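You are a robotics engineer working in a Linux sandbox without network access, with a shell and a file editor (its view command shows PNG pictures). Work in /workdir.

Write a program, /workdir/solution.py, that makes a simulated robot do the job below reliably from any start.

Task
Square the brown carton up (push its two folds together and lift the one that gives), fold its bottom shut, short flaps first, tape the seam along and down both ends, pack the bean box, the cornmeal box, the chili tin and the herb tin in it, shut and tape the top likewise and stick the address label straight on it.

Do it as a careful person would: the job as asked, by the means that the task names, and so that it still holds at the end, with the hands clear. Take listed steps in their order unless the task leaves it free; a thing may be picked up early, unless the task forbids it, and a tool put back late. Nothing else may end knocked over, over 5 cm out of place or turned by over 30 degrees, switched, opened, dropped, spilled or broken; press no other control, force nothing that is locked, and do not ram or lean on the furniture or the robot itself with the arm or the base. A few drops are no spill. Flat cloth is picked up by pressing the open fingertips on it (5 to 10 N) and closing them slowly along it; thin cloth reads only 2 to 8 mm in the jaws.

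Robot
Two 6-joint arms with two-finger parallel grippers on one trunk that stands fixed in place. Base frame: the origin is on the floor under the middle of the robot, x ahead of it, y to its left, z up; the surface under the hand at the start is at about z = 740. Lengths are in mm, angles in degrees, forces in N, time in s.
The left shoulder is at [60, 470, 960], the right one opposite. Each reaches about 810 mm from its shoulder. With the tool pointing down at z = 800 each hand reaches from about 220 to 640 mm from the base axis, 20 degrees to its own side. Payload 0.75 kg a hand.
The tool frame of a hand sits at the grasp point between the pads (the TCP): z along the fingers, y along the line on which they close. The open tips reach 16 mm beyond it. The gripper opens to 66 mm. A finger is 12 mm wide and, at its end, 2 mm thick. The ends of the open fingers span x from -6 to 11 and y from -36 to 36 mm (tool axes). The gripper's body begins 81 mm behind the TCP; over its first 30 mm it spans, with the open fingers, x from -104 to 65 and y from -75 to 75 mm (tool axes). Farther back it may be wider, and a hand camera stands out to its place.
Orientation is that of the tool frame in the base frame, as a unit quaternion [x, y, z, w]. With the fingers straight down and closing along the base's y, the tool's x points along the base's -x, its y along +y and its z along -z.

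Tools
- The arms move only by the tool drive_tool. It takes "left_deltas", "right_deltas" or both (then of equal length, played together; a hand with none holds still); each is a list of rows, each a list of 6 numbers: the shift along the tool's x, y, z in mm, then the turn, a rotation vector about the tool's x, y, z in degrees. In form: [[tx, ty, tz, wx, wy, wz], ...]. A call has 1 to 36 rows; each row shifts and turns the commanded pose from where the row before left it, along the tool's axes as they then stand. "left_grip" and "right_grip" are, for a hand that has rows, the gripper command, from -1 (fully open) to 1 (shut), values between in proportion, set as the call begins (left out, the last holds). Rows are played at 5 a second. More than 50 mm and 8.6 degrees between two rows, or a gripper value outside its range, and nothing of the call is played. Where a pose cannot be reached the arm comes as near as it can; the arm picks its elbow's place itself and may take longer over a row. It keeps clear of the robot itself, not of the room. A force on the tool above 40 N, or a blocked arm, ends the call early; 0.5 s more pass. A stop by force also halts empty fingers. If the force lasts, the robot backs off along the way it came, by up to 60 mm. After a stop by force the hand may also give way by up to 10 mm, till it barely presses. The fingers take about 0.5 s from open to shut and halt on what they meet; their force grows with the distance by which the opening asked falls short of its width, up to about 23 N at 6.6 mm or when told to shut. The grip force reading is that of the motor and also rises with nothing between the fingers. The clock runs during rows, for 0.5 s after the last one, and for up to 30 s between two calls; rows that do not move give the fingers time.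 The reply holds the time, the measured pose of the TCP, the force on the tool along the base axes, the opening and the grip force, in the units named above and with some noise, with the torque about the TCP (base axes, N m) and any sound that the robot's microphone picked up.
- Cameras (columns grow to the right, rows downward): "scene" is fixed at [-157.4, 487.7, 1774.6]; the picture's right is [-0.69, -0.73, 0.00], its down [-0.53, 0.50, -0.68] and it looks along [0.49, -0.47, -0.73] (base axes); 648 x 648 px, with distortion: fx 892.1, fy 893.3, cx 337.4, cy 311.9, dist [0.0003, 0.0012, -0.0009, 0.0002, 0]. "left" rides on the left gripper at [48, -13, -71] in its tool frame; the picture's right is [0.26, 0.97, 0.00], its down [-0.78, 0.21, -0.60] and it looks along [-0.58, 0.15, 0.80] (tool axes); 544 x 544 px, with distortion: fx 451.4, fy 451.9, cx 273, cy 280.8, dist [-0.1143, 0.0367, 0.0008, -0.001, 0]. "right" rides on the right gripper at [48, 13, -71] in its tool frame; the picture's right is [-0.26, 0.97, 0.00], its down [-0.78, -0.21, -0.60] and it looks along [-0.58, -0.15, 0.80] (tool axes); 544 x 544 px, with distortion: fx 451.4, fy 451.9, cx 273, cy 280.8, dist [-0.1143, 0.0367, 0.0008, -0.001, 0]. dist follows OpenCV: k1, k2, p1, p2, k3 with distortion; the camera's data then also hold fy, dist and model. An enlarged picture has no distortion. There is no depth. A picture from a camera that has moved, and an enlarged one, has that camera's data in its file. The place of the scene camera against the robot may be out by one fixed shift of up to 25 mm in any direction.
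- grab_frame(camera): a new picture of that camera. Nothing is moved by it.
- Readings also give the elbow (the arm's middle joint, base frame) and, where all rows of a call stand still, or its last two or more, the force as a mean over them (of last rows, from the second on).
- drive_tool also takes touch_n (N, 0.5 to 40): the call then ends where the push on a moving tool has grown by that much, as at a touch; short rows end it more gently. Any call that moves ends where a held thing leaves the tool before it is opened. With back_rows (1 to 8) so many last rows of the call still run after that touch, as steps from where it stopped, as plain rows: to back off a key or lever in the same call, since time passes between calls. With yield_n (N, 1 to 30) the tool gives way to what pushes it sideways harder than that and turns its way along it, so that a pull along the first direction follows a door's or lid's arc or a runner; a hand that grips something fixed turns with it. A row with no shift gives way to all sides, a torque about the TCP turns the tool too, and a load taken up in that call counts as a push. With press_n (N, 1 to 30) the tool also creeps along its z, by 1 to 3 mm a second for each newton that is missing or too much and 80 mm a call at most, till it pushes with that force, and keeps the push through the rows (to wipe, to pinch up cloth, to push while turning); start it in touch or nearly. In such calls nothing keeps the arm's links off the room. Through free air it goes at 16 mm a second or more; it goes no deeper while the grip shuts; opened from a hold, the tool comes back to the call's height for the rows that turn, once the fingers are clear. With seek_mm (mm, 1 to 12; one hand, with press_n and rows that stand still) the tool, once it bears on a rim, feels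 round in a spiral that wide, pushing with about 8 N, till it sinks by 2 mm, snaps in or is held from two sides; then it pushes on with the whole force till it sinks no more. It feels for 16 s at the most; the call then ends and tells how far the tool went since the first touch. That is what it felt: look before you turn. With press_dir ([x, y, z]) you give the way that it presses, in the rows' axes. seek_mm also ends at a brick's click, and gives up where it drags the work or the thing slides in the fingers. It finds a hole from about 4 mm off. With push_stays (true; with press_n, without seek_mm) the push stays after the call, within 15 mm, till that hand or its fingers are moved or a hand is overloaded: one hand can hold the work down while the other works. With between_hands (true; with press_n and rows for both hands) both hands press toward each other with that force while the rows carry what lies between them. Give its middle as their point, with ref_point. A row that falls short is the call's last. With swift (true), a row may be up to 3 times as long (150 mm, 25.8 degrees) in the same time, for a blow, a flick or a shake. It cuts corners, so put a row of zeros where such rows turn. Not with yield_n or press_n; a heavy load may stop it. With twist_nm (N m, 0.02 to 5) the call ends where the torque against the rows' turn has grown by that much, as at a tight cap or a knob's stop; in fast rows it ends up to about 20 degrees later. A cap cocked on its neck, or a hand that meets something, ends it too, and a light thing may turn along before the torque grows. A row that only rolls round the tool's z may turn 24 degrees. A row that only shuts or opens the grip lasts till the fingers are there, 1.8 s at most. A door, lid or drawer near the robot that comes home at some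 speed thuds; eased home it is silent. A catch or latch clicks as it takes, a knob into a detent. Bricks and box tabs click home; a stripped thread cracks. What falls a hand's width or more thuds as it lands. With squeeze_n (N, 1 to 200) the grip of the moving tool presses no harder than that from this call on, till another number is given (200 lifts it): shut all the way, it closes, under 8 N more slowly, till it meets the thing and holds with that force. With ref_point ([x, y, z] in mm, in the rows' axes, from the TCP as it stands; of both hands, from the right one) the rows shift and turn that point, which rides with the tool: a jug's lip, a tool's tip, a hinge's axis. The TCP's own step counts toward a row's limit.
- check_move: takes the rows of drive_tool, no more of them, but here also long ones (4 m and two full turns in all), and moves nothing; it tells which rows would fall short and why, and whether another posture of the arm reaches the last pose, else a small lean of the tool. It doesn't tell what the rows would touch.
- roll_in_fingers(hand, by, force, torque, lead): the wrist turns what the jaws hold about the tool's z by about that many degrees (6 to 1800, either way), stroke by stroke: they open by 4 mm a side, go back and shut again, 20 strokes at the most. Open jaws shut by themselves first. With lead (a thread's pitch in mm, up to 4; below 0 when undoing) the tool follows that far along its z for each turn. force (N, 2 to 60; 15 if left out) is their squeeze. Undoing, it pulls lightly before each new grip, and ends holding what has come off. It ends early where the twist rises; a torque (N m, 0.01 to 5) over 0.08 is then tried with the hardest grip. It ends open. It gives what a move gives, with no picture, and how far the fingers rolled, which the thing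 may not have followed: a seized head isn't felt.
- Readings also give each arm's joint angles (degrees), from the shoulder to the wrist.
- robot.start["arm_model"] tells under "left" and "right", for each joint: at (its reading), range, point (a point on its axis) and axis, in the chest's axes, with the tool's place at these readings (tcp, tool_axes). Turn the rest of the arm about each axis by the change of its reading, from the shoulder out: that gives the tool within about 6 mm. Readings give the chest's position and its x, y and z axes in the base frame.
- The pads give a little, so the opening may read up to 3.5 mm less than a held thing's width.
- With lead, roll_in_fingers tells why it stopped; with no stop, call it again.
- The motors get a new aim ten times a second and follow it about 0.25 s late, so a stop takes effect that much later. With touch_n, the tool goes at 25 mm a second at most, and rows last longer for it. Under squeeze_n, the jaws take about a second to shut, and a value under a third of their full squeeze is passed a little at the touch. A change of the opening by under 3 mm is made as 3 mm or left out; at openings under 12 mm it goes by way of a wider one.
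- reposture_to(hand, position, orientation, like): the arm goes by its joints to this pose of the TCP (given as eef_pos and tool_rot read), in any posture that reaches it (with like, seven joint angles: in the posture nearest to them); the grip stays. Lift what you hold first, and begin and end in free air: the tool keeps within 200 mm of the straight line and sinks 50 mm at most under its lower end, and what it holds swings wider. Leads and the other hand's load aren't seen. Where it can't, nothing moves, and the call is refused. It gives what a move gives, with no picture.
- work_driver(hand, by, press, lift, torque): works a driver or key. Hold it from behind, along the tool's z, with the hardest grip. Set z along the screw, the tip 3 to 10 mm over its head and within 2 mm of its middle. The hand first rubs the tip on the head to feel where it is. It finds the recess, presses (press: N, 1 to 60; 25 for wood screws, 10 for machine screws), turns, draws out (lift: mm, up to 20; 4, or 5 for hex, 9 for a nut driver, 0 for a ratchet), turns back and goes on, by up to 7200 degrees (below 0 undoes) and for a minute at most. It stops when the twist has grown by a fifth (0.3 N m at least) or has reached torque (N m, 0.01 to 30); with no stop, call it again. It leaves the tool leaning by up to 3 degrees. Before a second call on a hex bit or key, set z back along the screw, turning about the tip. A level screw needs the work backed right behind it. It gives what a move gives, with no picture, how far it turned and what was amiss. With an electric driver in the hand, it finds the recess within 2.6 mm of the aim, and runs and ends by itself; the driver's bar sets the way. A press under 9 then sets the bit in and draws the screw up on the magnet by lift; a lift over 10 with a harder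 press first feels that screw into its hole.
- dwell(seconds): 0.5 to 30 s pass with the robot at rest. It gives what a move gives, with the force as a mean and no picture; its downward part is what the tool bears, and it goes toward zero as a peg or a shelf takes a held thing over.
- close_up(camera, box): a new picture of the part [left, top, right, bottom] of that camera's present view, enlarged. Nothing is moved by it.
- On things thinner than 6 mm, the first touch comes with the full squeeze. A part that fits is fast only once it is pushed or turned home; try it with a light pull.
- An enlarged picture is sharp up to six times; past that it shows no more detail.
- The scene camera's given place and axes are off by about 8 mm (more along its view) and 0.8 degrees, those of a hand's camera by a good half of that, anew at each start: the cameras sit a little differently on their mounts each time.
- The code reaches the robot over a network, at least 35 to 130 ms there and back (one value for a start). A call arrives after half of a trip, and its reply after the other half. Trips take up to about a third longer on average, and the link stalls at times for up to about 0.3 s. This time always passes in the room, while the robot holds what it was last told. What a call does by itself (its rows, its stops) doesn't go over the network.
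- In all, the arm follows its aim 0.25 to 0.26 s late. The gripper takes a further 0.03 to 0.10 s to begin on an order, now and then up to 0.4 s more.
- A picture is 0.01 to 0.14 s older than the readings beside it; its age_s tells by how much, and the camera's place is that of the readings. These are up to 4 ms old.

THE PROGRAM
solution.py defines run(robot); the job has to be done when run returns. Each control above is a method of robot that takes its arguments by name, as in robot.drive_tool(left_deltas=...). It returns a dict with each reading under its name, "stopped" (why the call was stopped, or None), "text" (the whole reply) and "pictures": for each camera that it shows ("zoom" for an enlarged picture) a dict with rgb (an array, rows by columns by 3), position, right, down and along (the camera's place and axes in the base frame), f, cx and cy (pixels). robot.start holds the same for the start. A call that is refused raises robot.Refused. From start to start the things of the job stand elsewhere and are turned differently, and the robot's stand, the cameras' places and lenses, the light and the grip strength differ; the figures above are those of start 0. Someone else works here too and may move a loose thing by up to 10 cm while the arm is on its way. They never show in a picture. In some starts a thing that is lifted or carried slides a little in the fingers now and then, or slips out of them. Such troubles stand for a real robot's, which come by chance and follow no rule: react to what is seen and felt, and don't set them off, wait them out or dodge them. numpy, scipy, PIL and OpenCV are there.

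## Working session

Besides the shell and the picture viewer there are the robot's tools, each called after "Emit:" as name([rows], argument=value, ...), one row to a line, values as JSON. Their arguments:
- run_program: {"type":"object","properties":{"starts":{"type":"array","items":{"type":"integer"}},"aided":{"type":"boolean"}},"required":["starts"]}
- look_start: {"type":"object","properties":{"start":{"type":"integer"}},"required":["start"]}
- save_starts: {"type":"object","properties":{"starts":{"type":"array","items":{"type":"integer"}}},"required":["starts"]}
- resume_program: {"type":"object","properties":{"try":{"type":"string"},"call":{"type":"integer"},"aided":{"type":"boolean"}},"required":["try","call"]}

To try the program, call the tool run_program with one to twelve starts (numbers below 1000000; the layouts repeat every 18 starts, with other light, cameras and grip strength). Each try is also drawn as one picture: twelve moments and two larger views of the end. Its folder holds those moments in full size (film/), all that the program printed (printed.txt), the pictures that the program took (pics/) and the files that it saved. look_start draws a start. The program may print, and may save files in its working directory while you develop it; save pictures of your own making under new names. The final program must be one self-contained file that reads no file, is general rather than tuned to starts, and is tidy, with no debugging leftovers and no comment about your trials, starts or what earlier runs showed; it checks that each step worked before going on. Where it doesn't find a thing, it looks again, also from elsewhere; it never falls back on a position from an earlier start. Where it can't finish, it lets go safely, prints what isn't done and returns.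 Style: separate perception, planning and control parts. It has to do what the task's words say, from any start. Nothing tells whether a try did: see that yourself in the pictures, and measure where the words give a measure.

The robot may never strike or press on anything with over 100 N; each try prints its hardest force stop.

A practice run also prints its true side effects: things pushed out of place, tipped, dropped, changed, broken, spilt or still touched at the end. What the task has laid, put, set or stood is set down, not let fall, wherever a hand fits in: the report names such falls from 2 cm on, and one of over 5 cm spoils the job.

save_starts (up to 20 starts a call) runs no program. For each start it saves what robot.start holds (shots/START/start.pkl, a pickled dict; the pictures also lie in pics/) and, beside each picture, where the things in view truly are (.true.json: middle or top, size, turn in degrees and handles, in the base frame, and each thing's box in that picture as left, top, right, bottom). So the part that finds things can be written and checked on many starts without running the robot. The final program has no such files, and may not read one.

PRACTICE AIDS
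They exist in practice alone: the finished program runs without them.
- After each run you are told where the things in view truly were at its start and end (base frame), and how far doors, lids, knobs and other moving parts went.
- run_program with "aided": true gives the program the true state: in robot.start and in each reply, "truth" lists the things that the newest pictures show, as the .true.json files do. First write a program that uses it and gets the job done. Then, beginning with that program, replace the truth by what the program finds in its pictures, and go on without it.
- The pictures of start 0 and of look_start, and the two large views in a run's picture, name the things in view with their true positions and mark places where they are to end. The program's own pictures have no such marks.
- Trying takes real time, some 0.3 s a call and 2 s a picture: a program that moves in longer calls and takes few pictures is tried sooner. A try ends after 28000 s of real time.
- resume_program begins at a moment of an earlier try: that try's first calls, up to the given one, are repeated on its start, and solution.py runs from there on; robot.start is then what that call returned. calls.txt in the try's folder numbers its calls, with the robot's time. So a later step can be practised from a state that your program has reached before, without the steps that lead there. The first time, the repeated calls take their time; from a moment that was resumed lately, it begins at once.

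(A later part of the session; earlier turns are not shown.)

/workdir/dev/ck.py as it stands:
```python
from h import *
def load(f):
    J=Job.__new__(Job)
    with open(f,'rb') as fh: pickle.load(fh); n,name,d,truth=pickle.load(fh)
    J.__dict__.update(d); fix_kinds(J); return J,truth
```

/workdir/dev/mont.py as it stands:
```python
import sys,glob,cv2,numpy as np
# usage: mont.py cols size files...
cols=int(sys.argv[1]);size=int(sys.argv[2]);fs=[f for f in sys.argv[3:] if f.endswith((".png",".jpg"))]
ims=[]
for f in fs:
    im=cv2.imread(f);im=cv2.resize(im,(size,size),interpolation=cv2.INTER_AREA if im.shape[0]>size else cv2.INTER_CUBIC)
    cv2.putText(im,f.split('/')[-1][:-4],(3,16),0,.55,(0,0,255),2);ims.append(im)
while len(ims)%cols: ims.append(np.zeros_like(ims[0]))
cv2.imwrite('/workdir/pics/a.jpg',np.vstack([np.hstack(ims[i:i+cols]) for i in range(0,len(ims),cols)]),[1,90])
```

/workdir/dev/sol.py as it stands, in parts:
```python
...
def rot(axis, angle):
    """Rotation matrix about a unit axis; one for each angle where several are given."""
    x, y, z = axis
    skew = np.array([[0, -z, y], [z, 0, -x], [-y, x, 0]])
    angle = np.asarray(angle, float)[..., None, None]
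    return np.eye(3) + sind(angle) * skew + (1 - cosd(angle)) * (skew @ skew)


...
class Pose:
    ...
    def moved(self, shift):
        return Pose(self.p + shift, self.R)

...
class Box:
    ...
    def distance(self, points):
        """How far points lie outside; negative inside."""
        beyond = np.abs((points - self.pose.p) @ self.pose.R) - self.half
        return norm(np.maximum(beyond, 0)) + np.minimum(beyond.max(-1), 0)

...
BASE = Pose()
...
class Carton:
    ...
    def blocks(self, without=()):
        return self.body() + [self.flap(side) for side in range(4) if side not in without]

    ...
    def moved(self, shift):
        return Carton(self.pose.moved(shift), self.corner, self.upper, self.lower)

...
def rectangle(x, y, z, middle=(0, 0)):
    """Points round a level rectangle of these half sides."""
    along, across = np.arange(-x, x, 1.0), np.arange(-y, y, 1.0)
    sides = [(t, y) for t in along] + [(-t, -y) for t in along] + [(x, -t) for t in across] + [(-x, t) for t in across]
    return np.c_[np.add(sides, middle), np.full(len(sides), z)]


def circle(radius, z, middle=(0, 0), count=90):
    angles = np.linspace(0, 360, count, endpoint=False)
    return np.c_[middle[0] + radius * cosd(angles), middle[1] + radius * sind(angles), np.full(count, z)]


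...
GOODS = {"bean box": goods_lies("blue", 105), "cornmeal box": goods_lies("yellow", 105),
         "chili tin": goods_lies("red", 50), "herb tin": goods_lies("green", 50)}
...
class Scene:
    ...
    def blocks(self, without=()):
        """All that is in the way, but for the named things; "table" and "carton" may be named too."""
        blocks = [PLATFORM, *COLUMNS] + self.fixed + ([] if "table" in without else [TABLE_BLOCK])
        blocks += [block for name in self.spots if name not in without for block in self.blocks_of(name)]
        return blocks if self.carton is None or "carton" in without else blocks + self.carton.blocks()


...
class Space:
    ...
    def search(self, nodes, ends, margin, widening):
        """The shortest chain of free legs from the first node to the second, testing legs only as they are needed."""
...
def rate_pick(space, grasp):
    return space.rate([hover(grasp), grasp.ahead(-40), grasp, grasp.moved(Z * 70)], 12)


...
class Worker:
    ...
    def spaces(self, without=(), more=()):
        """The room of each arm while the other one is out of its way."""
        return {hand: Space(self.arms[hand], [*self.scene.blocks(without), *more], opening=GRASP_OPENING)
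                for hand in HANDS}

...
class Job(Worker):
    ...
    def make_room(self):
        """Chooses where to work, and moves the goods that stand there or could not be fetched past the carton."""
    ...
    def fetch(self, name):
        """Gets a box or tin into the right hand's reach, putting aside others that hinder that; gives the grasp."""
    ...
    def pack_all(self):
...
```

```bash
cd /workdir; cat parts/60_control.py
```

```text
# ======================================================================================================================
# Control
# ======================================================================================================================

Push = namedtuple("Push", "pose force point")
Load = namedtuple("Load", "name grasp balls weight centre")


class Stopped(Trouble):
    """The robot ended a move early."""


class Arm:
    """One arm: its calibration, where it is meant to be, and the command that gets its soft joints there."""

    GIVE = vec(0.77, 0.29, 0.29, 0.85, 0.45, 1.0)
    SAG = vec(0, 0.135, 0.16, 0.85, 0.55, 1.0)
    FRICTION = vec(0.2, 0.43, 0.44, 0.22, 0.1, 0.3)

    def __init__(self, hand):
        self.hand = hand
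        self.nominal, self.chain = Chain(hand), Chain(hand)
        self.offsets, self.mount = np.zeros(6), Pose()
        self.q = self.command = self.load = None
        self.opening = FULL_OPENING
        self.strain, self.lead, self.trim = np.zeros((3, 6))
        self.adrift = True

    @property
    def aim(self):
        return self.chain.pose(self.q)

    def tool_balls(self, opening=None):
        balls = gripper_balls(self.hand, self.opening if opening is None else opening)
        return balls if self.load is None else np.r_[balls, self.load.balls]

    def waypoint(self, goal, before):
        """Joint angles and the strain beyond them for a Pose, a Push or a posture."""
        if isinstance(goal, np.ndarray):
            return np.r_[goal, np.zeros(6)]
        q = self.chain.solve(goal.pose if isinstance(goal, Push) else goal, np.sign(before[4]))
        if slack(q) < -3:
            raise Trouble(f"a pose is out of the {self.hand} arm's reach")
        strain = self.GIVE * self.chain.torques(q, goal.force, goal.point) if isinstance(goal, Push) else np.zeros(6)
        return np.r_[q, strain]

    def between(self, first, last, straight, count):
        """Waypoints after the first up to the last, along a straight line of the tool or of the joints."""
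        shares = np.arange(1, count + 1) / count
        points = first + shares[:, None] * (last - first)
        if straight:
            start, end = self.chain.pose(first[:6]), self.chain.pose(last[:6])
            points[:, :6] = [self.waypoint(start.blend(end, share), first)[:6] for share in shares]
        return points

    def setting(self, q):
        """The joint command that holds a true posture against the weight of the arm and of its load."""
        sag = self.SAG * self.chain.own_weight(q)
        if self.load is not None:
            sag += self.GIVE * self.chain.torques(q, -self.load.weight * Z, self.chain.pose(q) @ self.load.centre)
        return q - self.offsets - sag + self.trim

    def order(self, point):
        """Takes a waypoint on as the aim; gives the pose to command, with a lead against the joints' friction."""
        self.lead = np.clip(self.lead + 4 * (point[:6] - self.q), np.minimum(self.lead, -self.FRICTION),
                            np.maximum(self.lead, self.FRICTION))
        self.q, self.strain = point[:6], point[6:]
        return self.nominal.pose(self.setting(self.q) + self.strain + self.lead)

    def row_to(self, command):
        step = self.command.inv() @ command
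        self.command = command
        return np.r_[step.p, rotvec(step.R)].tolist()


class Hands:
    """Moves both arms in calibrated coordinates and keeps the newest readings."""

    ROWS, ROW_SHIFT, ROW_TURN = 36, 48.0, 8.3

    def __init__(self, robot):
        self.robot, self.reply = robot, robot.start
        self.arms = {hand: Arm(hand) for hand in HANDS}
        for hand in HANDS:
            self.adopt(hand)

    def joints_read(self, hand):
        return np.delete(vec(*self.reply[hand + "_joint angles"]), 2)

    def joints(self, hand):
        return self.joints_read(hand) + self.arms[hand].offsets

    def pose(self, hand):
        return self.arms[hand].chain.pose(self.joints(hand))

    def force(self, hand):
        return vec(*self.reply[hand + "_ft_force"])

    def moment(self, hand):
        return vec(*self.reply[hand + "_moment"])

    def opening(self, hand):
        return self.reply[hand + "_opening"]

    def heard(self, sound):
        return sound in str(self.reply.get("heard"))

    def call(self, tool, **arguments):
        try:
            self.reply = getattr(self.robot, tool)(**arguments)
        except self.robot.Refused as refusal:
            raise Trouble(f"{tool} was refused: {refusal}") from refusal
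        return self.reply

    def adopt(self, hand):
        """Goes on from where the arm is read to be, when its command is not known."""
        arm = self.arms[hand]
        arm.q, arm.command, arm.adrift = self.joints(hand), arm.nominal.pose(self.joints_read(hand)), True
        arm.strain, arm.lead, arm.trim = np.zeros((3, 6))

    def anchor(self, hand, q=None):
        """Goes by the joints to a posture in free air, which also makes the command known again."""
        arm = self.arms[hand]
        q = arm.q if q is None else q
        setting = arm.setting(q)
        command = arm.nominal.pose(setting)
        self.call("reposture_to", hand=hand, position=command.p.tolist(), like=np.insert(setting, 2, 0).tolist(),
                  orientation=Rotation.from_matrix(command.R).as_quat().tolist())
        arm.q, arm.command, arm.adrift = q, command, False
        arm.strain, arm.lead = np.zeros((2, 6))

    def cross(self, hand, q):
        """Goes through the straight wrist to a posture: by the joints, or by rows where the robot finds no way."""
        try:
            self.anchor(hand, q)
        except Trouble:
            self.move({hand: q}, step=15)

    def move(self, goals, step=30.0, turn=6.0, hold=0, opening=None, **options):
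        """Takes each named hand through its goals, both in step: straight to a Pose or Push, by joints to a posture.

        A row goes no farther than step and turn; hold adds still rows; opening gives hands a new opening at the start.
        """
        goals = {hand: way if isinstance(way, list) else [way] for hand, way in goals.items()}
        tracks = {hand: [np.r_[self.arms[hand].q, self.arms[hand].strain]] for hand in goals}
        for leg in range(max(map(len, goals.values()))):
            legs, count = {}, 1
            for hand, way in goals.items():
                arm, goal, first = self.arms[hand], way[min(leg, len(way) - 1)], tracks[hand][-1]
                legs[hand] = first, arm.waypoint(goal, first), not isinstance(goal, np.ndarray)
                probe = np.r_[[first], arm.between(*legs[hand], 4)]
                poses = [arm.chain.pose(point[:6] + point[6:]) for point in probe]
                shift, angle = 4 * np.max([a.gap(b) for a, b in zip(poses, poses[1:])], 0)
                swing = 4 * np.abs(np.diff(probe[:, :6], axis=0)).max()
                count = max(count, int(np.ceil(max(shift / step, angle / turn, swing / 12) - 0.01)))
            for hand in goals:
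                tracks[hand] += list(self.arms[hand].between(*legs[hand], count))
        for hand, track in tracks.items():
            if np.abs(np.diff(np.array(track)[:, :6], axis=0)).max() > 60:
                raise Trouble(f"the {hand} wrist would have to turn over on the way")
        self.play({hand: track[1:] + track[-1:] * hold for hand, track in tracks.items()}, opening or {}, options)

    def play(self, tracks, opening, options):
        rows = {hand: [] for hand in tracks}
        for points in zip(*tracks.values()):
            orders = {hand: self.arms[hand].order(point) for hand, point in zip(tracks, points)}
            sizes = [vec(*self.arms[hand].command.gap(order)) / (self.ROW_SHIFT, self.ROW_TURN)
                     for hand, order in orders.items()]
            for parts in range(int(np.max(sizes)) + 1, 0, -1):
                for hand, order in orders.items():
                    rows[hand].append(self.arms[hand].row_to(self.arms[hand].command.blend(order, 1 / parts)))
        for hand, width in opening.items():
            self.arms[hand].opening = width
            options[hand + "_grip"] = 1 - 2 * width / FULL_OPENING
        for start in range(0, len(next(iter(rows.values()))), self.ROWS):
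            reply = self.call("drive_tool", **{hand + "_deltas": rows[hand][start:start + self.ROWS] for hand in rows},
                              **options)
            why = reply["stopped"] or next((key for key in reply if "out of reach" in key), None)
            if why:
                for hand in HANDS if reply["stopped"] else tracks:
                    self.adopt(hand)
                raise Stopped(why)
        if "press_n" in options:
            for hand in tracks:
                self.adopt(hand)

    def grip(self, hand, width, **options):
        """Opens or shuts a hand where it is; gives the opening reached."""
        arm = self.arms[hand]
        self.play({hand: [np.r_[arm.q, arm.strain]] * 4}, {hand: width}, options)
        return self.opening(hand)

    def withdraw(self, hand, shift):
        """Shifts a hand from where it is read to be."""
        self.move({hand: self.pose(hand).moved(shift)})

    def settle(self, *hands):
        """Takes out what the joints fall short by in free air: half of it as friction, half as a lasting error."""
        for _ in range(4):
            if all(self.pose(hand).gap(self.arms[hand].aim)[0] < 1.3 for hand in hands):
                return
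            for hand in hands:
                arm = self.arms[hand]
                lack = arm.q - self.joints(hand)
                lack[np.abs(lack) < 0.08] = 0
                lead = np.sign(lack) * np.maximum(arm.lead * np.sign(lack), 0.6 * arm.FRICTION)
                arm.lead = np.clip(np.where(lack, lead, arm.lead) + 0.4 * lack, -1, 1)
                arm.trim = np.clip(arm.trim + 0.4 * lack, -0.6, 0.6)
            self.move({hand: self.arms[hand].q for hand in hands}, hold=1)
```

```bash
cd /workdir; cat > dev/t_fetch.py <<'E'
"""displaces each box or tin at packing time and sees whether fetch finds a plan"""
import ck,glob,re,copy,sys
from h import *
files={}
for f in sorted(glob.glob('/workdir/runs/*/ck_*pack_all.pkl')): files[int(re.search(r'start(\d+)',f).group(1))%18]=f
def mock(J):
    J.acts=[]
    J.park=lambda *h:None
    def pick(hand,name,grasp,skew=BASE): J.cur=name; J.acts.append(('pick',hand,name))
    def set_down(hand,place): J.scene.spots[J.cur]=place
    J.pick,J.set_down=pick,set_down
    return J
def cases(lays,count,seed=0):
    for lay in lays:
        rng=np.random.default_rng(lay+100*seed); n=0
        while n<count:
            J=ck.load(files[lay])[0]; k=n%4; name=list(GOODS)[k]
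            for g in list(GOODS)[:k]: J.scene.spots.pop(g)
            s=J.scene.spots[name]; J.scene.spots[name]=s.moved(rot(Z,rng.uniform(0,360))@X*rng.uniform(50,100))
            if J.scene.spots[name].p[0]<250: continue
            kind=J.scene.kinds[name]; rim=J.scene.spots[name]@(rectangle(*kind.blocks[0][1][:2],20) if kind.period else circle(25,20))
            if min(b.distance(rim).min() for b in J.scene.blocks((name,'table')))<1: continue
            n+=1; yield lay,name,J
if __name__=='__main__':
    half=int(sys.argv[1]); bad=[]; tot=0
    for lay,name,J in cases(range(half,18,2),int(sys.argv[2])):
        sc=copy.deepcopy(J.scene); mock(J); t=time.time(); tot+=1
        try: J.fetch(name)
        except Trouble as e: print(lay,name,sc.spots[name].p[:2],round(sc.spots[name].yaw),'FAIL',round(time.time()-t,1),J.acts,flush=True); bad.append((lay,name,sc))
    print('total',tot,'bad',len(bad)); pickle.dump(bad,open(f'/tmp/bad{half}.pkl','wb'))
E
(timeout 400 ./py dev/t_fetch.py 0 16 > /tmp/f0.txt 2>&1 &) ; timeout 400 ./py dev/t_fetch.py 1 16 > /tmp/f1.txt 2>&1; sleep 5; cat /tmp/f0.txt /tmp/f1.txt
```

```text
12 herb tin [559.  -82.6] 0 FAIL 0.3 []
9 cornmeal box [509.7  96.4] 60 FAIL 4.8 [('pick', 'left', 'chili tin'), ('pick', 'left', 'herb tin')]
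13 cornmeal box [482.   10.7] 0 FAIL 1.7 []
total 144 bad 2
```

View /workdir/runs/120_start117/film.png

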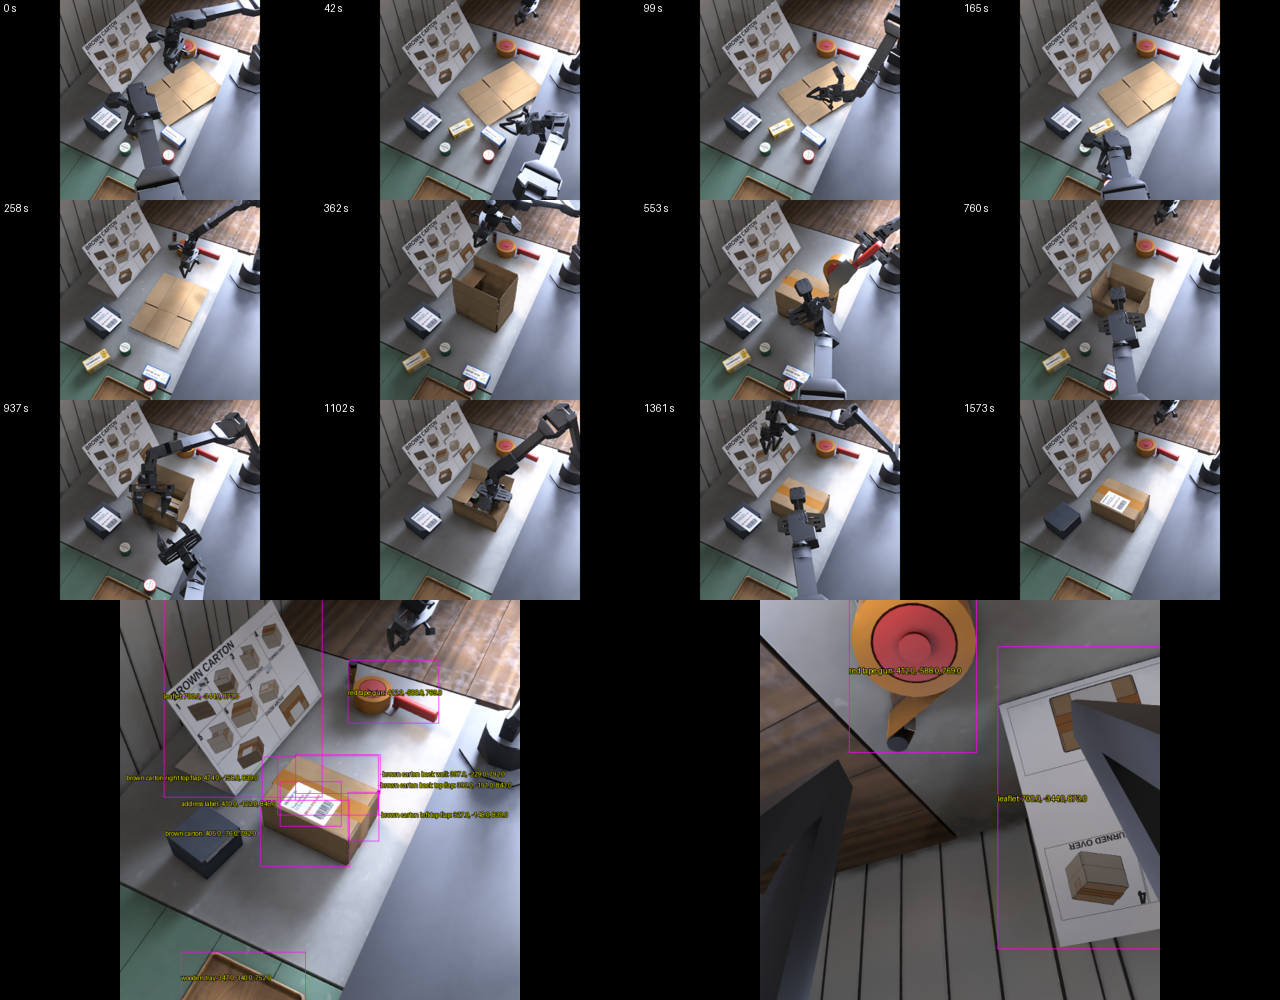

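```bash
cd /workdir; cat /tmp/f0.txt; grep -n -v "drive_tool\|grab_frame" runs/120_start117/calls.txt | tr '\n' ';'; echo; grep -v "drive_tool\|grab_frame" runs/120_start115/calls.txt | tr '\n' ';'; sed -n 283,400p parts/70_job.py
```

```text
12 herb tin [559.  -82.6] 0 FAIL 0.3 []
1:1 0.8 s reposture_to;3:3 3.9 s reposture_to;103:103 206.3 s reposture_to;110:110 217.8 s reposture_to;117:117 228.8 s reposture_to;124:124 240.5 s reposture_to;131:131 251.9 s reposture_to;144:144 290.6 s dwell;165:165 349.6 s dwell;174:174 379.7 s dwell;191:191 434.6 s dwell;278:278 553.9 s reposture_to;302:302 589.1 s reposture_to;372:372 732.9 s reposture_to;375:375 736.2 s reposture_to;388:388 757.5 s reposture_to;391:391 760.9 s reposture_to;400:400 778.6 s reposture_to;403:403 782.0 s reposture_to;419:419 806.3 s reposture_to;422:422 809.6 s reposture_to;561:561 1079.4 s dwell;570:570 1108.3 s dwell;594:594 1178.0 s dwell;678:678 1293.0 s reposture_to;704:704 1331.0 s reposture_to;753:753 1413.0 s reposture_to;777:777 1450.5 s reposture_to;
1 0.8 s reposture_to;3 5.0 s reposture_to;89 184.7 s reposture_to;122 236.4 s reposture_to;129 249.7 s reposture_to;136 261.6 s reposture_to;143 273.7 s reposture_to;150 285.5 s reposture_to;167 329.7 s dwell;188 389.5 s dwell;197 420.4 s dwell;214 476.6 s dwell;302 599.1 s reposture_to;326 638.0 s reposture_to;555 1087.2 s dwell;564 1116.5 s dwell;588 1187.8 s dwell;674 1310.7 s reposture_to;700 1351.1 s reposture_to;        """
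        hands, carton = self.hands, self.scene.carton

        def push(side, first, last, depth):
            return [flap_push(carton, side, angle, depth)
                    for angle in np.linspace(first, last, int(abs(last - first) / 5) + 2)]

        covered = max(carton.upper[[LEFT, RIGHT]]) > 28
        if covered:
            self.scene.carton = carton.with_flaps({side: min(carton.upper[side], 40) for side in (LEFT, RIGHT)})
            carton = self.scene.carton
        else:
            self.travel("right", short_flap_hold(carton, 110), FULL_OPENING)
        self.travel("left", flap_push(carton, LEFT, carton.upper[LEFT], -25), 0)
        if not covered:
            hands.move({"right": short_flap_hold(carton, 35)})
            hands.move({"right": short_flap_hold(carton, -6)}, step=6)
            hands.move({"left": push(LEFT, carton.upper[LEFT], 35, 6)}, step=8, hold=1)
            hands.move({"right": [short_flap_hold(carton, 40), short_flap_hold(carton, 110),
                                  short_flap_hold(carton, 120).moved(-carton.pose.y * 100)]})
        hands.move({"left": push(LEFT, carton.upper[LEFT] if covered else 35, 88, 3)}, step=10, hold=8)
        keep = [flap_keep(carton, angle, np.interp(angle, (50, 90), (0, 8))) for angle in range(27, 91, 7)]
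        hands.move({"left": push(LEFT, 80, 32, -7) + [keep[0].pose.moved(Z * 30)] + keep}, step=12)
        self.scene.carton = carton.with_flaps({LEFT: 85})
        self.travel("right", flap_push(carton, RIGHT, carton.upper[RIGHT], -25), 0)
        hands.move({"right": push(RIGHT, carton.upper[RIGHT], 50, 6) + push(RIGHT, 55, 85, 3)
                    + [seam_hold(carton, -1)]}, step=8)
        hands.call("dwell", seconds=3)
        hands.move({"left": [keep[-1].pose.moved(carton.pose.y * y + Z * z) for y, z in ((5, 30), (50, 110))]}, step=15)
        self.scene.carton = carton.with_flaps({LEFT: 88, RIGHT: 85, FAR: 88, NEAR: 88})
        self.hold_down(self.sight_carton(["left"]), -55)
        hands.move({"right": [seam_hold(carton, 35), seam_hold(carton, 70).moved(-carton.pose.y * 70)]})
        self.scene.carton = self.scene.carton.with_flaps(dict.fromkeys(range(4), 90))
        if min(self.sight_carton(["right"]).upper[[LEFT, RIGHT]]) < 70:
            raise Trouble("a long flap did not stay shut")

    def hold_down(self, carton, along, force=22):
        """The left hand presses both long flaps shut, and the carton onto the table."""
        way = [pressing(straddle(carton, along, 0), -force * Z)]
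        if self.holding != along:
            self.let_up()
            self.travel("left", straddle(carton, along, 75).moved(carton.pose.y * 6), FULL_OPENING)
            self.holding, way = along, [straddle(carton, along, 8)] + way
        self.hands.move({"left": way}, step=10)

    def let_up(self):
        """The left hand leaves the flaps: up from them as they spring back, or aside from under the gun."""
        if self.holding is not None:
            carton, along, self.holding = self.scene.carton, self.holding, None
            rise = 70 if self.arms["right"].load is None else 30
            self.hands.move({"left": [straddle(carton, along, rise),
                                      straddle(carton, along, 75).moved(carton.pose.y * 150)]})

    def sight_gun(self):
        spot = self.scene.spots["tape gun"]
        spot = self.verify(self.look("right", spot @ vec(-160, 40, 40), spot.yaw, 20, 340), "tape gun")
        self.gun_home = self.gun_home or spot
        return spot

    def swing_gun_home(self):
        """Brings a fallen gun back, whichever side up it lies; it hangs by its tail on the way. Gives its spot."""
        hands, scene = self.hands, self.scene
        space = Space(self.arms["right"], scene.blocks(["tape gun"]), self.arms["left"], 44)
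        up, down = plan_gun_swing(space, scene.spots["tape gun"], scene.kinds["tape gun"] is not GUN, self.gun_home)
        self.travel("right", up[0], 44)
        hands.settle("right")
        hands.move({"right": up[1]}, step=12)
        try:
            for force in (7, 16):
                hands.grip("right", 0, squeeze_n=force)
            hands.move({"right": up[2:] + [self.arms["right"].chain.solve(down[0])] + down[1:-1]}, step=16)
            scene.spots["tape gun"], scene.kinds["tape gun"] = self.gun_home, GUN
        finally:
            hands.grip("right", 44)
        hands.move({"right": down[-1]}, step=15)
        return self.sight_gun()

    def take_gun(self):
        """Lifts the gun by its handle, and lets it sink in the fingers till its tail rests against the hand."""
        hands, arm, spot = self.hands, self.arms["right"], self.sight_gun()
        space = self.space("right", ["tape gun", "table"], 48)
        if self.scene.kinds["tape gun"] is not GUN or not can_take_gun(space, spot):
            spot = self.swing_gun_home()
        pose = handy_gun_spot(arm.chain, spot).moved(Z * GUN_HEIGHT) @ GUN_GRASP
        self.travel("right", pose.ahead(-90), 48)
        hands.settle("right")
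        hands.move({"right": pose}, step=15)
        balls = np.vstack([block.balls() for block in blocks_of(GUN, GUN_HELD.inv() @ Pose(-Z * GUN_HEIGHT))])
        self.grasp("right", Load("tape gun", GUN_HELD, balls, GUN_WEIGHT, GUN_HELD.inv() @ GUN_CENTRE), 7, 200)
        hands.move({"right": pose.moved(Z * 120)}, step=15, hold=4)
        self.check_hold("right")

    def put_gun_back(self):
        """Lowers the gun onto its place; one that has slid in the fingers touches down early."""
        hands, arm = self.hands, self.arms["right"]
        spot = handy_gun_spot(arm.chain, self.gun_home)
        pose = spot.moved(Z * GUN_HEIGHT) @ GUN_HELD
        if arm.q[4] < 0:
            self.turn_wrist(gun_at(self.scene.carton, TOP, -HALF_LENGTH - CARD - ROLLER, 120).pose)
        self.travel("right", pose.moved(Z * 110), without=["tape gun"])
        hands.move({"right": pose.moved(Z * 55)}, step=20)
        hands.settle("right")
        with contextlib.suppress(Stopped):
            hands.move({"right": pose.moved(Z * 7)}, step=6, touch_n=20)
        arm.load, self.scene.spots["tape gun"] = None, spot
        hands.grip("right", 40)
        hands.move({"right": [arm.aim.ahead(-40), arm.aim.ahead(-110)]}, step=15)

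    def stow_gun(self):
        """Sees to it that the gun lies as it did."""
        def astray(spot):
            shift = norm(spot @ GUN_CENTRE - self.gun_home @ GUN_CENTRE)
            return self.scene.kinds["tape gun"] is not GUN or shift > 38 or abs(wrap(spot.yaw - self.gun_home.yaw)) > 22

        if astray(self.sight_gun()) and astray(self.swing_gun_home()):
            raise Trouble("the tape gun is not in its place")

    def roll(self, carton, face, places, force):
```

```bash
cd /workdir; sed -n 335,432p runs/120_start117/calls.txt | sed 's/ s drive_tool/d/; s/ s grab_frame/G/; s/ s reposture_to/R/' | tr '\n' ';'; echo; ls runs/120_start117/pics | grep png | tr '\n' ' ' | cut -c1-3000
```

```text
335 665.6d;336 667.1d;337 668.9d;338 670.1d;339 671.7d;340 673.2d;341 673.3G;342 676.7d;343 676.8G;344 679.4d;345 682.4d;346 686.8d;347 689.2d;348 691.8d;349 691.8G;350 694.9d;351 695.0G;352 699.1d;353 701.9d;354 701.9G;355 704.1d;356 704.2G;357 707.3d;358 707.4G;359 712.5d;360 712.6G;361 716.5d;362 716.5G;363 721.3d;364 723.7d;365 723.7G;366 724.9d;367 725.8d;368 726.8d;369 727.8d;370 729.5d;371 732.0d;372 732.9R;373 735.3d;374 735.4G;375 736.2R;376 740.0d;377 740.1G;378 744.9d;379 747.5d;380 747.6G;381 748.7d;382 749.6d;383 750.6d;384 751.6d;385 752.6d;386 754.0d;387 756.6d;388 757.5R;389 760.0d;390 760.1G;391 760.9R;392 764.8d;393 764.9G;394 769.7d;395 772.3d;396 772.4G;397 773.5d;398 775.1d;399 777.7d;400 778.6R;401 781.1d;402 781.1G;403 782.0R;404 785.8d;405 785.8G;406 790.6d;407 793.1d;408 793.2G;409 794.3d;410 795.3d;411 796.3d;412 797.2d;413 798.2d;414 799.6d;415 800.5d;416 801.3d;417 802.8d;418 805.4d;419 806.3R;420 808.7d;421 808.8G;422 809.6R;423 813.4d;424 813.5G;425 818.1d;426 820.7d;427 820.8G;428 821.9d;429 823.3d;430 825.7d;431 827.2d;432 829.5d;
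000_left.png 000_right.png 000_scene.png 006_left.png 008_left.png 010_left.png 013_left.png 015_left.png 017_left.png 020_left.png 022_left.png 025_left.png 029_left.png 032_left.png 034_left.png 036_left.png 039_left.png 042_left.png 046_right.png 048_right.png 051_right.png 053_right.png 056_right.png 058_right.png 061_right.png 063_right.png 066_right.png 069_right.png 071_right.png 074_right.png 076_right.png 079_right.png 084_left.png 106_left.png 121_right.png 129_right.png 137_right.png 145_right.png 153_right.png 160_right.png 167_right.png 177_right.png 179_left.png 191_left.png 193_right.png 201_left.png 203_right.png 212_left.png 214_right.png 231_left.png 233_left.png 239_right.png 241_right.png 243_right.png 354_left.png 357_right.png 359_right.png 361_right.png 363_right.png 365_right.png 386_left.png 388_right.png 395_left.png 397_right.png 400_left.png 402_left.png 404_left.png 406_left.png 408_right.png 412_left.png 421_left.png 424_right.png 427_left.png 438_left.png 441_right.png 444_left.png 450_left.png 453_right.png 456_left.png 470_left.png 473_right.png 476_left.png 489_right.png 503_left.png 518_right.png 531_right.png 533_right.png 535_right.png 538_left.png 540_right.png 543_left.png 558_right.png 575_left.png 588_right.png 607_left.png 609_right.png 611_right.png 618_left.png 620_right.png 628_left.png 630_right.png 636_left.png 638_right.png 653_left.png 655_left.png 660_right.png 662_right.png 664_right.png 770_left.png 772_right.png 774_right.png 776_right.png 779_right.png 781_right.png 783_left.png 785_right.png 848_left.png 850_right.png 852_right.png 854_right.png 856_right.png 858_right.png 861_left.png 870_right.png 886_right.png 888_right.png 
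```

```bash
cd /workdir; P=runs/120_start117/pics; ./py dev/mont.py 4 420 $P/400_left.png $P/402_left.png $P/404_left.png $P/412_left.png $P/421_left.png $P/427_left.png $P/444_left.png $P/450_left.png $P/456_left.png $P/470_left.png $P/476_left.png $P/489_right.png
```

```text
(no output)
```

View /workdir/pics/a.jpg

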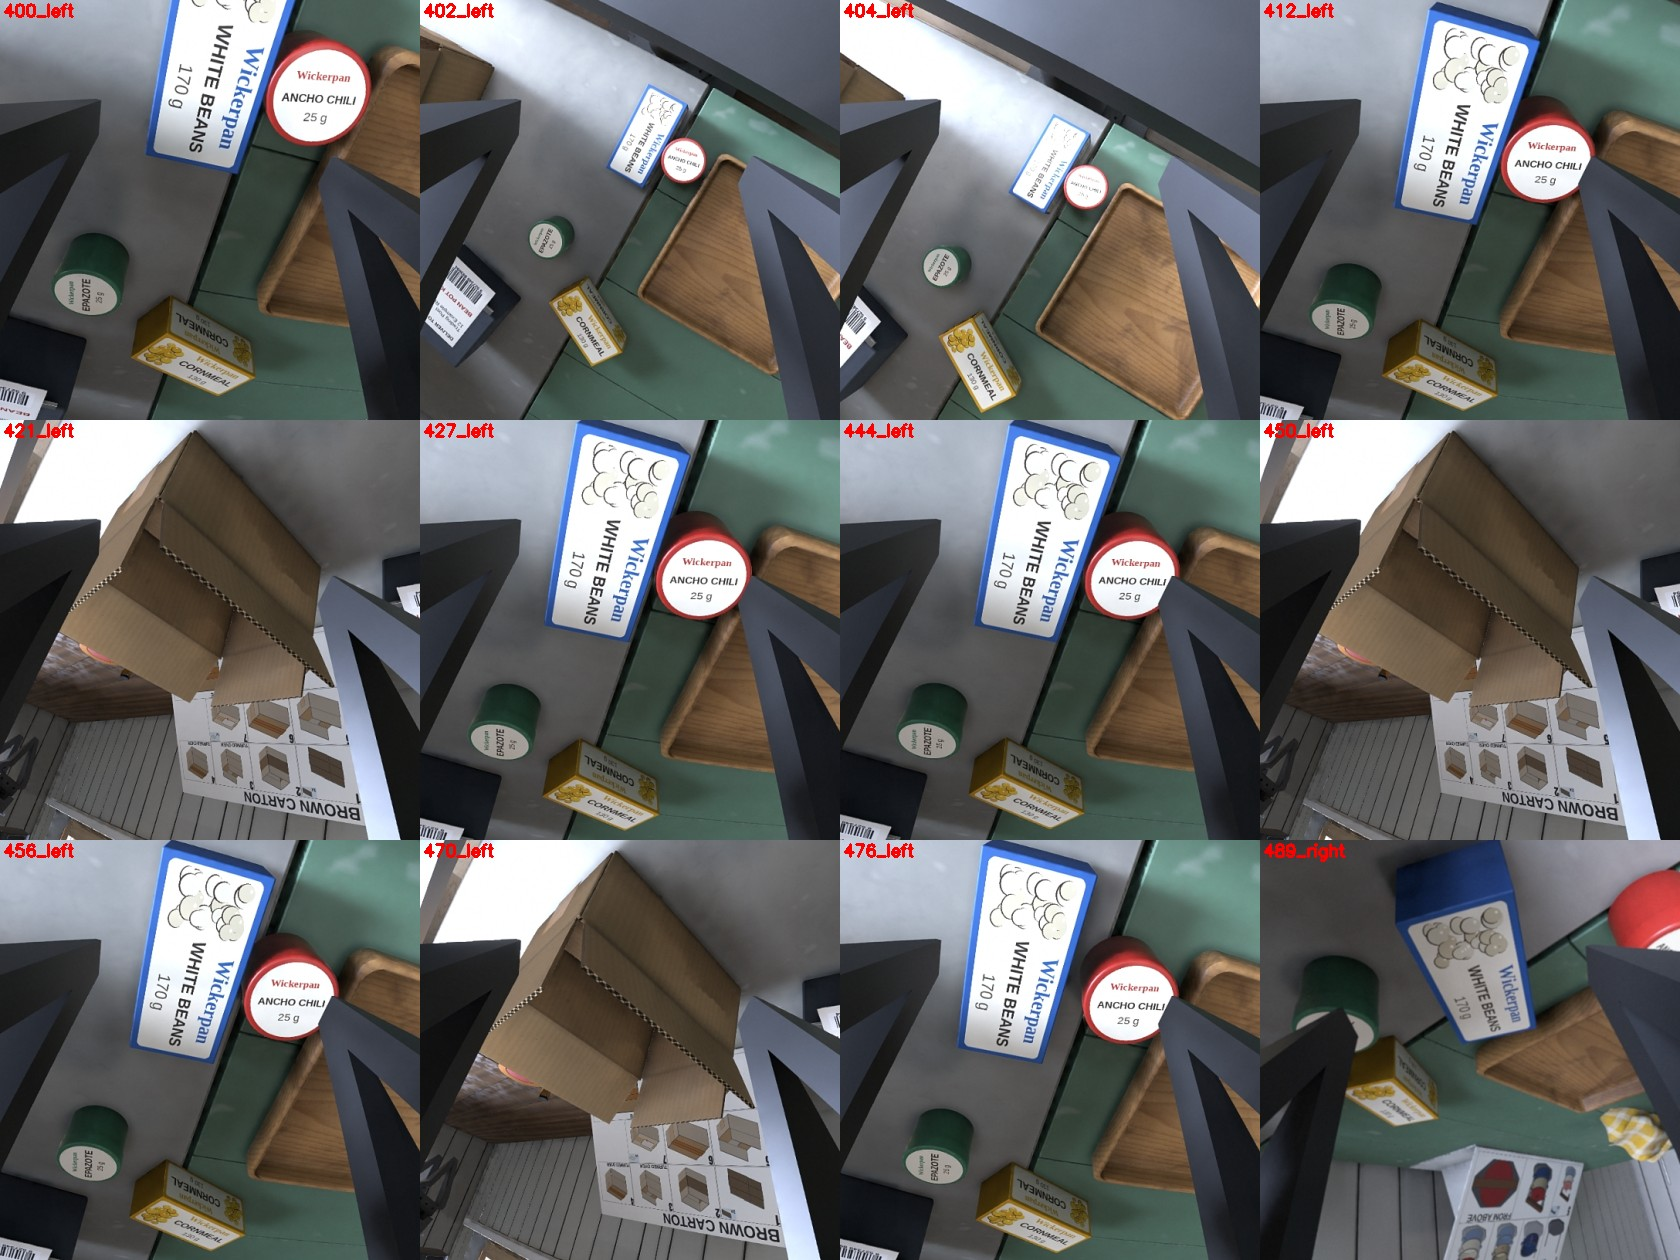

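```bash
cd /workdir; cat /tmp/f0.txt; cat > dev/t_room.py <<'E'
"""which list of ways make_room uses in each layout"""
import ck,glob,re,copy,sys
from h import *
from t_fetch import mock
files={}
for f in sorted(glob.glob('/workdir/runs/*/ck_*01make_room.pkl')): files.setdefault(int(re.search(r'start(\d+)',f).group(1))%18,[]).append(f)
for lay in range(int(sys.argv[1]),18,2):
  for f in files[lay][-2:]:
    J=mock(ck.load(f)[0]); out=[]
    def pick(hand,name,grasp,skew=BASE):
        J.cur=name; out.append((hand[0],name[:4],round(rate_pick(J.spaces([name])[hand],J.scene.spots[name]@skew@grasp),1),'skew'*(skew is not BASE)))
    J.pick=pick
    if hasattr(J,'drag'):
        def drag(name,hand,way,goal): out.append(('DRAG',hand[0],name[:4],(goal.p-J.scene.spots[name].p).round())); J.scene.spots[name]=goal
        J.drag=drag
    t=time.time()
    try: J.make_room()
    except Trouble as e: out.append(str(e))
    print(lay,out,round(time.time()-t),flush=True)
E
(timeout 400 ./py dev/t_room.py 0 > /tmp/r0.txt 2>&1 &) ; timeout 400 ./py dev/t_room.py 1 > /tmp/r1.txt 2>&1; sleep 8; cat /tmp/r0.txt /tmp/r1.txt | sed "s/np.float64//g; s/'//g"; sed -n 1,135p parts/10_geometry.py | grep -n "def \|class "; grep -n "def bare_places" -A24 parts/45_finding.py
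```

```text
12 herb tin [559.  -82.6] 0 FAIL 0.3 []
16 bean box [543.1 184.7] 0 FAIL 3.8 [('pick', 'left', 'herb tin')]
16 bean box [645.4 196.8] 0 FAIL 5.4 [('pick', 'left', 'cornmeal box'), ('pick', 'left', 'herb tin')]
total 144 bad 3
0 [(l, bean, 12, ), (l, corn, 12, )] 2
0 [(l, bean, 12, ), (l, corn, 12, )] 2
2 [(l, bean, 12, ), (l, corn, (10.8), )] 2
2 [(l, bean, 12, ), (l, corn, (10.1), )] 2
4 [(l, bean, 12, ), (l, corn, 12, ), (r, chil, 12, ), (l, chil, 12, )] 8
4 [(l, bean, 12, ), (l, corn, 12, ), (r, chil, 12, ), (l, chil, 12, )] 8
6 [(l, bean, 12, ), (l, corn, 12, )] 3
6 [(l, bean, 12, ), (l, corn, 12, )] 3
8 [(l, bean, 12, )] 2
8 [(l, bean, 12, )] 2
10 [(l, corn, (10.5), )] 2
10 [(l, corn, (10.6), )] 2
12 [(l, bean, 12, ), (l, corn, (0.7), ), (l, chil, 12, )] 3
12 [(l, bean, 12, ), (l, corn, (1.2), ), (l, chil, 12, )] 3
14 [(l, bean, 12, ), (l, corn, (7.1), ), (l, chil, 12, ), (l, herb, 12, )] 4
14 [(l, bean, 12, ), (l, corn, (7.9), ), (l, chil, 12, )] 3
16 [(l, bean, 12, ), (l, corn, (8.4), )] 3
16 [(l, bean, 12, ), (l, corn, (8.4), )] 3
1 [(l, bean, (10.4), ), (l, corn, 12, ), (l, herb, (8.8), )] 3
1 [(l, bean, (10.4), ), (l, corn, 12, ), (l, herb, (8.8), )] 2
3 [(l, bean, 12, )] 2
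3 [(l, bean, 12, )] 2
5 [(l, bean, 12, skew), (l, chil, 12, ), (l, herb, 12, ), (r, corn, 12, ), (l, corn, 12, )] 12
5 [(l, bean, 12, skew), (r, corn, 12, ), (l, corn, 12, ), (l, chil, 12, ), (l, herb, 12, )] 12
7 [(l, bean, 12, ), (l, herb, 12, ), (l, corn, (-1.6), )] 3
7 [(l, bean, 12, ), (l, herb, 12, ), (l, corn, (-2.3), )] 3
9 [(l, bean, 12, ), (l, corn, (8.5), )] 3
9 [(l, bean, 12, ), (l, corn, (8.7), )] 8
11 [(l, bean, (6.1), ), (l, chil, 12, ), (l, corn, (4.9), )] 6
11 [(l, bean, (6.2), ), (l, chil, 12, ), (l, corn, (4.5), )] 6
13 [(l, corn, (10.2), )] 2
13 [(l, corn, (10.6), )] 2
15 [(l, corn, 12, )] 2
17 [(l, bean, (11.2), ), (l, corn, (10.4), )] 3
17 [(l, bean, (11.5), ), (l, corn, (10.3), )] 3
8:def vec(*parts):
12:def norm(v):
16:def unit(v):
21:def sind(angle):
25:def cosd(angle):
29:def heading(v):
33:def wrap(angle, period=360.0):
37:def rot(axis, angle):
45:def rotvec(matrix):
49:def from_rotvec(v):
53:def axes(z, x=None, y=None):
61:def lean(toward, angle):
66:class Pose:
69:    def __init__(self, p=(0, 0, 0), R=None):
73:    def __matmul__(self, other):
83:    def inv(self):
86:    def moved(self, shift):
89:    def ahead(self, distance):
92:    def turned(self, axis, angle, about=None):
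97:    def blend(self, other, share):
100:    def gap(self, other):
106:def level(x, y, z, yaw=0.0):
110:def nudge(six):
115:class Box:
118:    def __init__(self, frame, low, high):
122:    def distance(self, points):
127:    def corners(self):
130:    def balls(self, size=18):
60:def bare_places(views, flat):
61-    """Points of the table, 10 mm apart, that were seen and have no wooden tray near them; flat is the carton's spot."""
62-    grid = np.stack(np.meshgrid(np.arange(240, 700, 10), np.arange(-200, 520, 10), [TABLE + 10], indexing="ij"),
63-                    -1)[:, :, 0]
64-    seen = np.any([view.sees(grid) for view in views], 0)
65-    brown = plan_picture(views, "brown", grid) * (blocks_of(FLAT, flat)[0].distance(grid) > 10)
66-    wooden = ndimage.binary_opening(ndimage.uniform_filter(brown, 3) > 0.3, np.ones((7, 7)))
67-    return grid[seen & ~ndimage.binary_dilation(wooden, iterations=2)][:, :2]
68-
69-
70-def outline(view, solids):
71-    """Points on the outline of convex solids, as mixes of their corners, with their pixels and outward normals."""
72-    mask, pixels, first, rows = np.zeros((view.size,) * 2, np.float32), view.project(np.vstack(solids)), 0, []
73-    for corners in solids:
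74-        view.fill(mask, corners)
75-        ring = first + cv2.convexHull(pixels[first:first + len(corners)].astype(np.float32), returnPoints=False)[:, 0]
76-        for a, b in zip(ring, np.roll(ring, -1)):
77-            count = int(min(norm(pixels[b] - pixels[a]), 900) / 9 + 0.5)
78-            rows += [(a, b, (k + 0.5) / count) for k in range(count)]
79-        first += len(corners)
80-    a, b, share = np.reshape(rows, (-1, 3)).T
81-    a, b, corner = a.astype(int), b.astype(int), np.eye(first)
82-    mix = corner[a] * (1 - share[:, None]) + corner[b] * share[:, None]
83-    places, normals = view.project(mix @ np.vstack(solids)), unit((pixels[b] - pixels[a])[:, ::-1] * (1, -1))
84-    keep = np.ones(len(places), bool)
```

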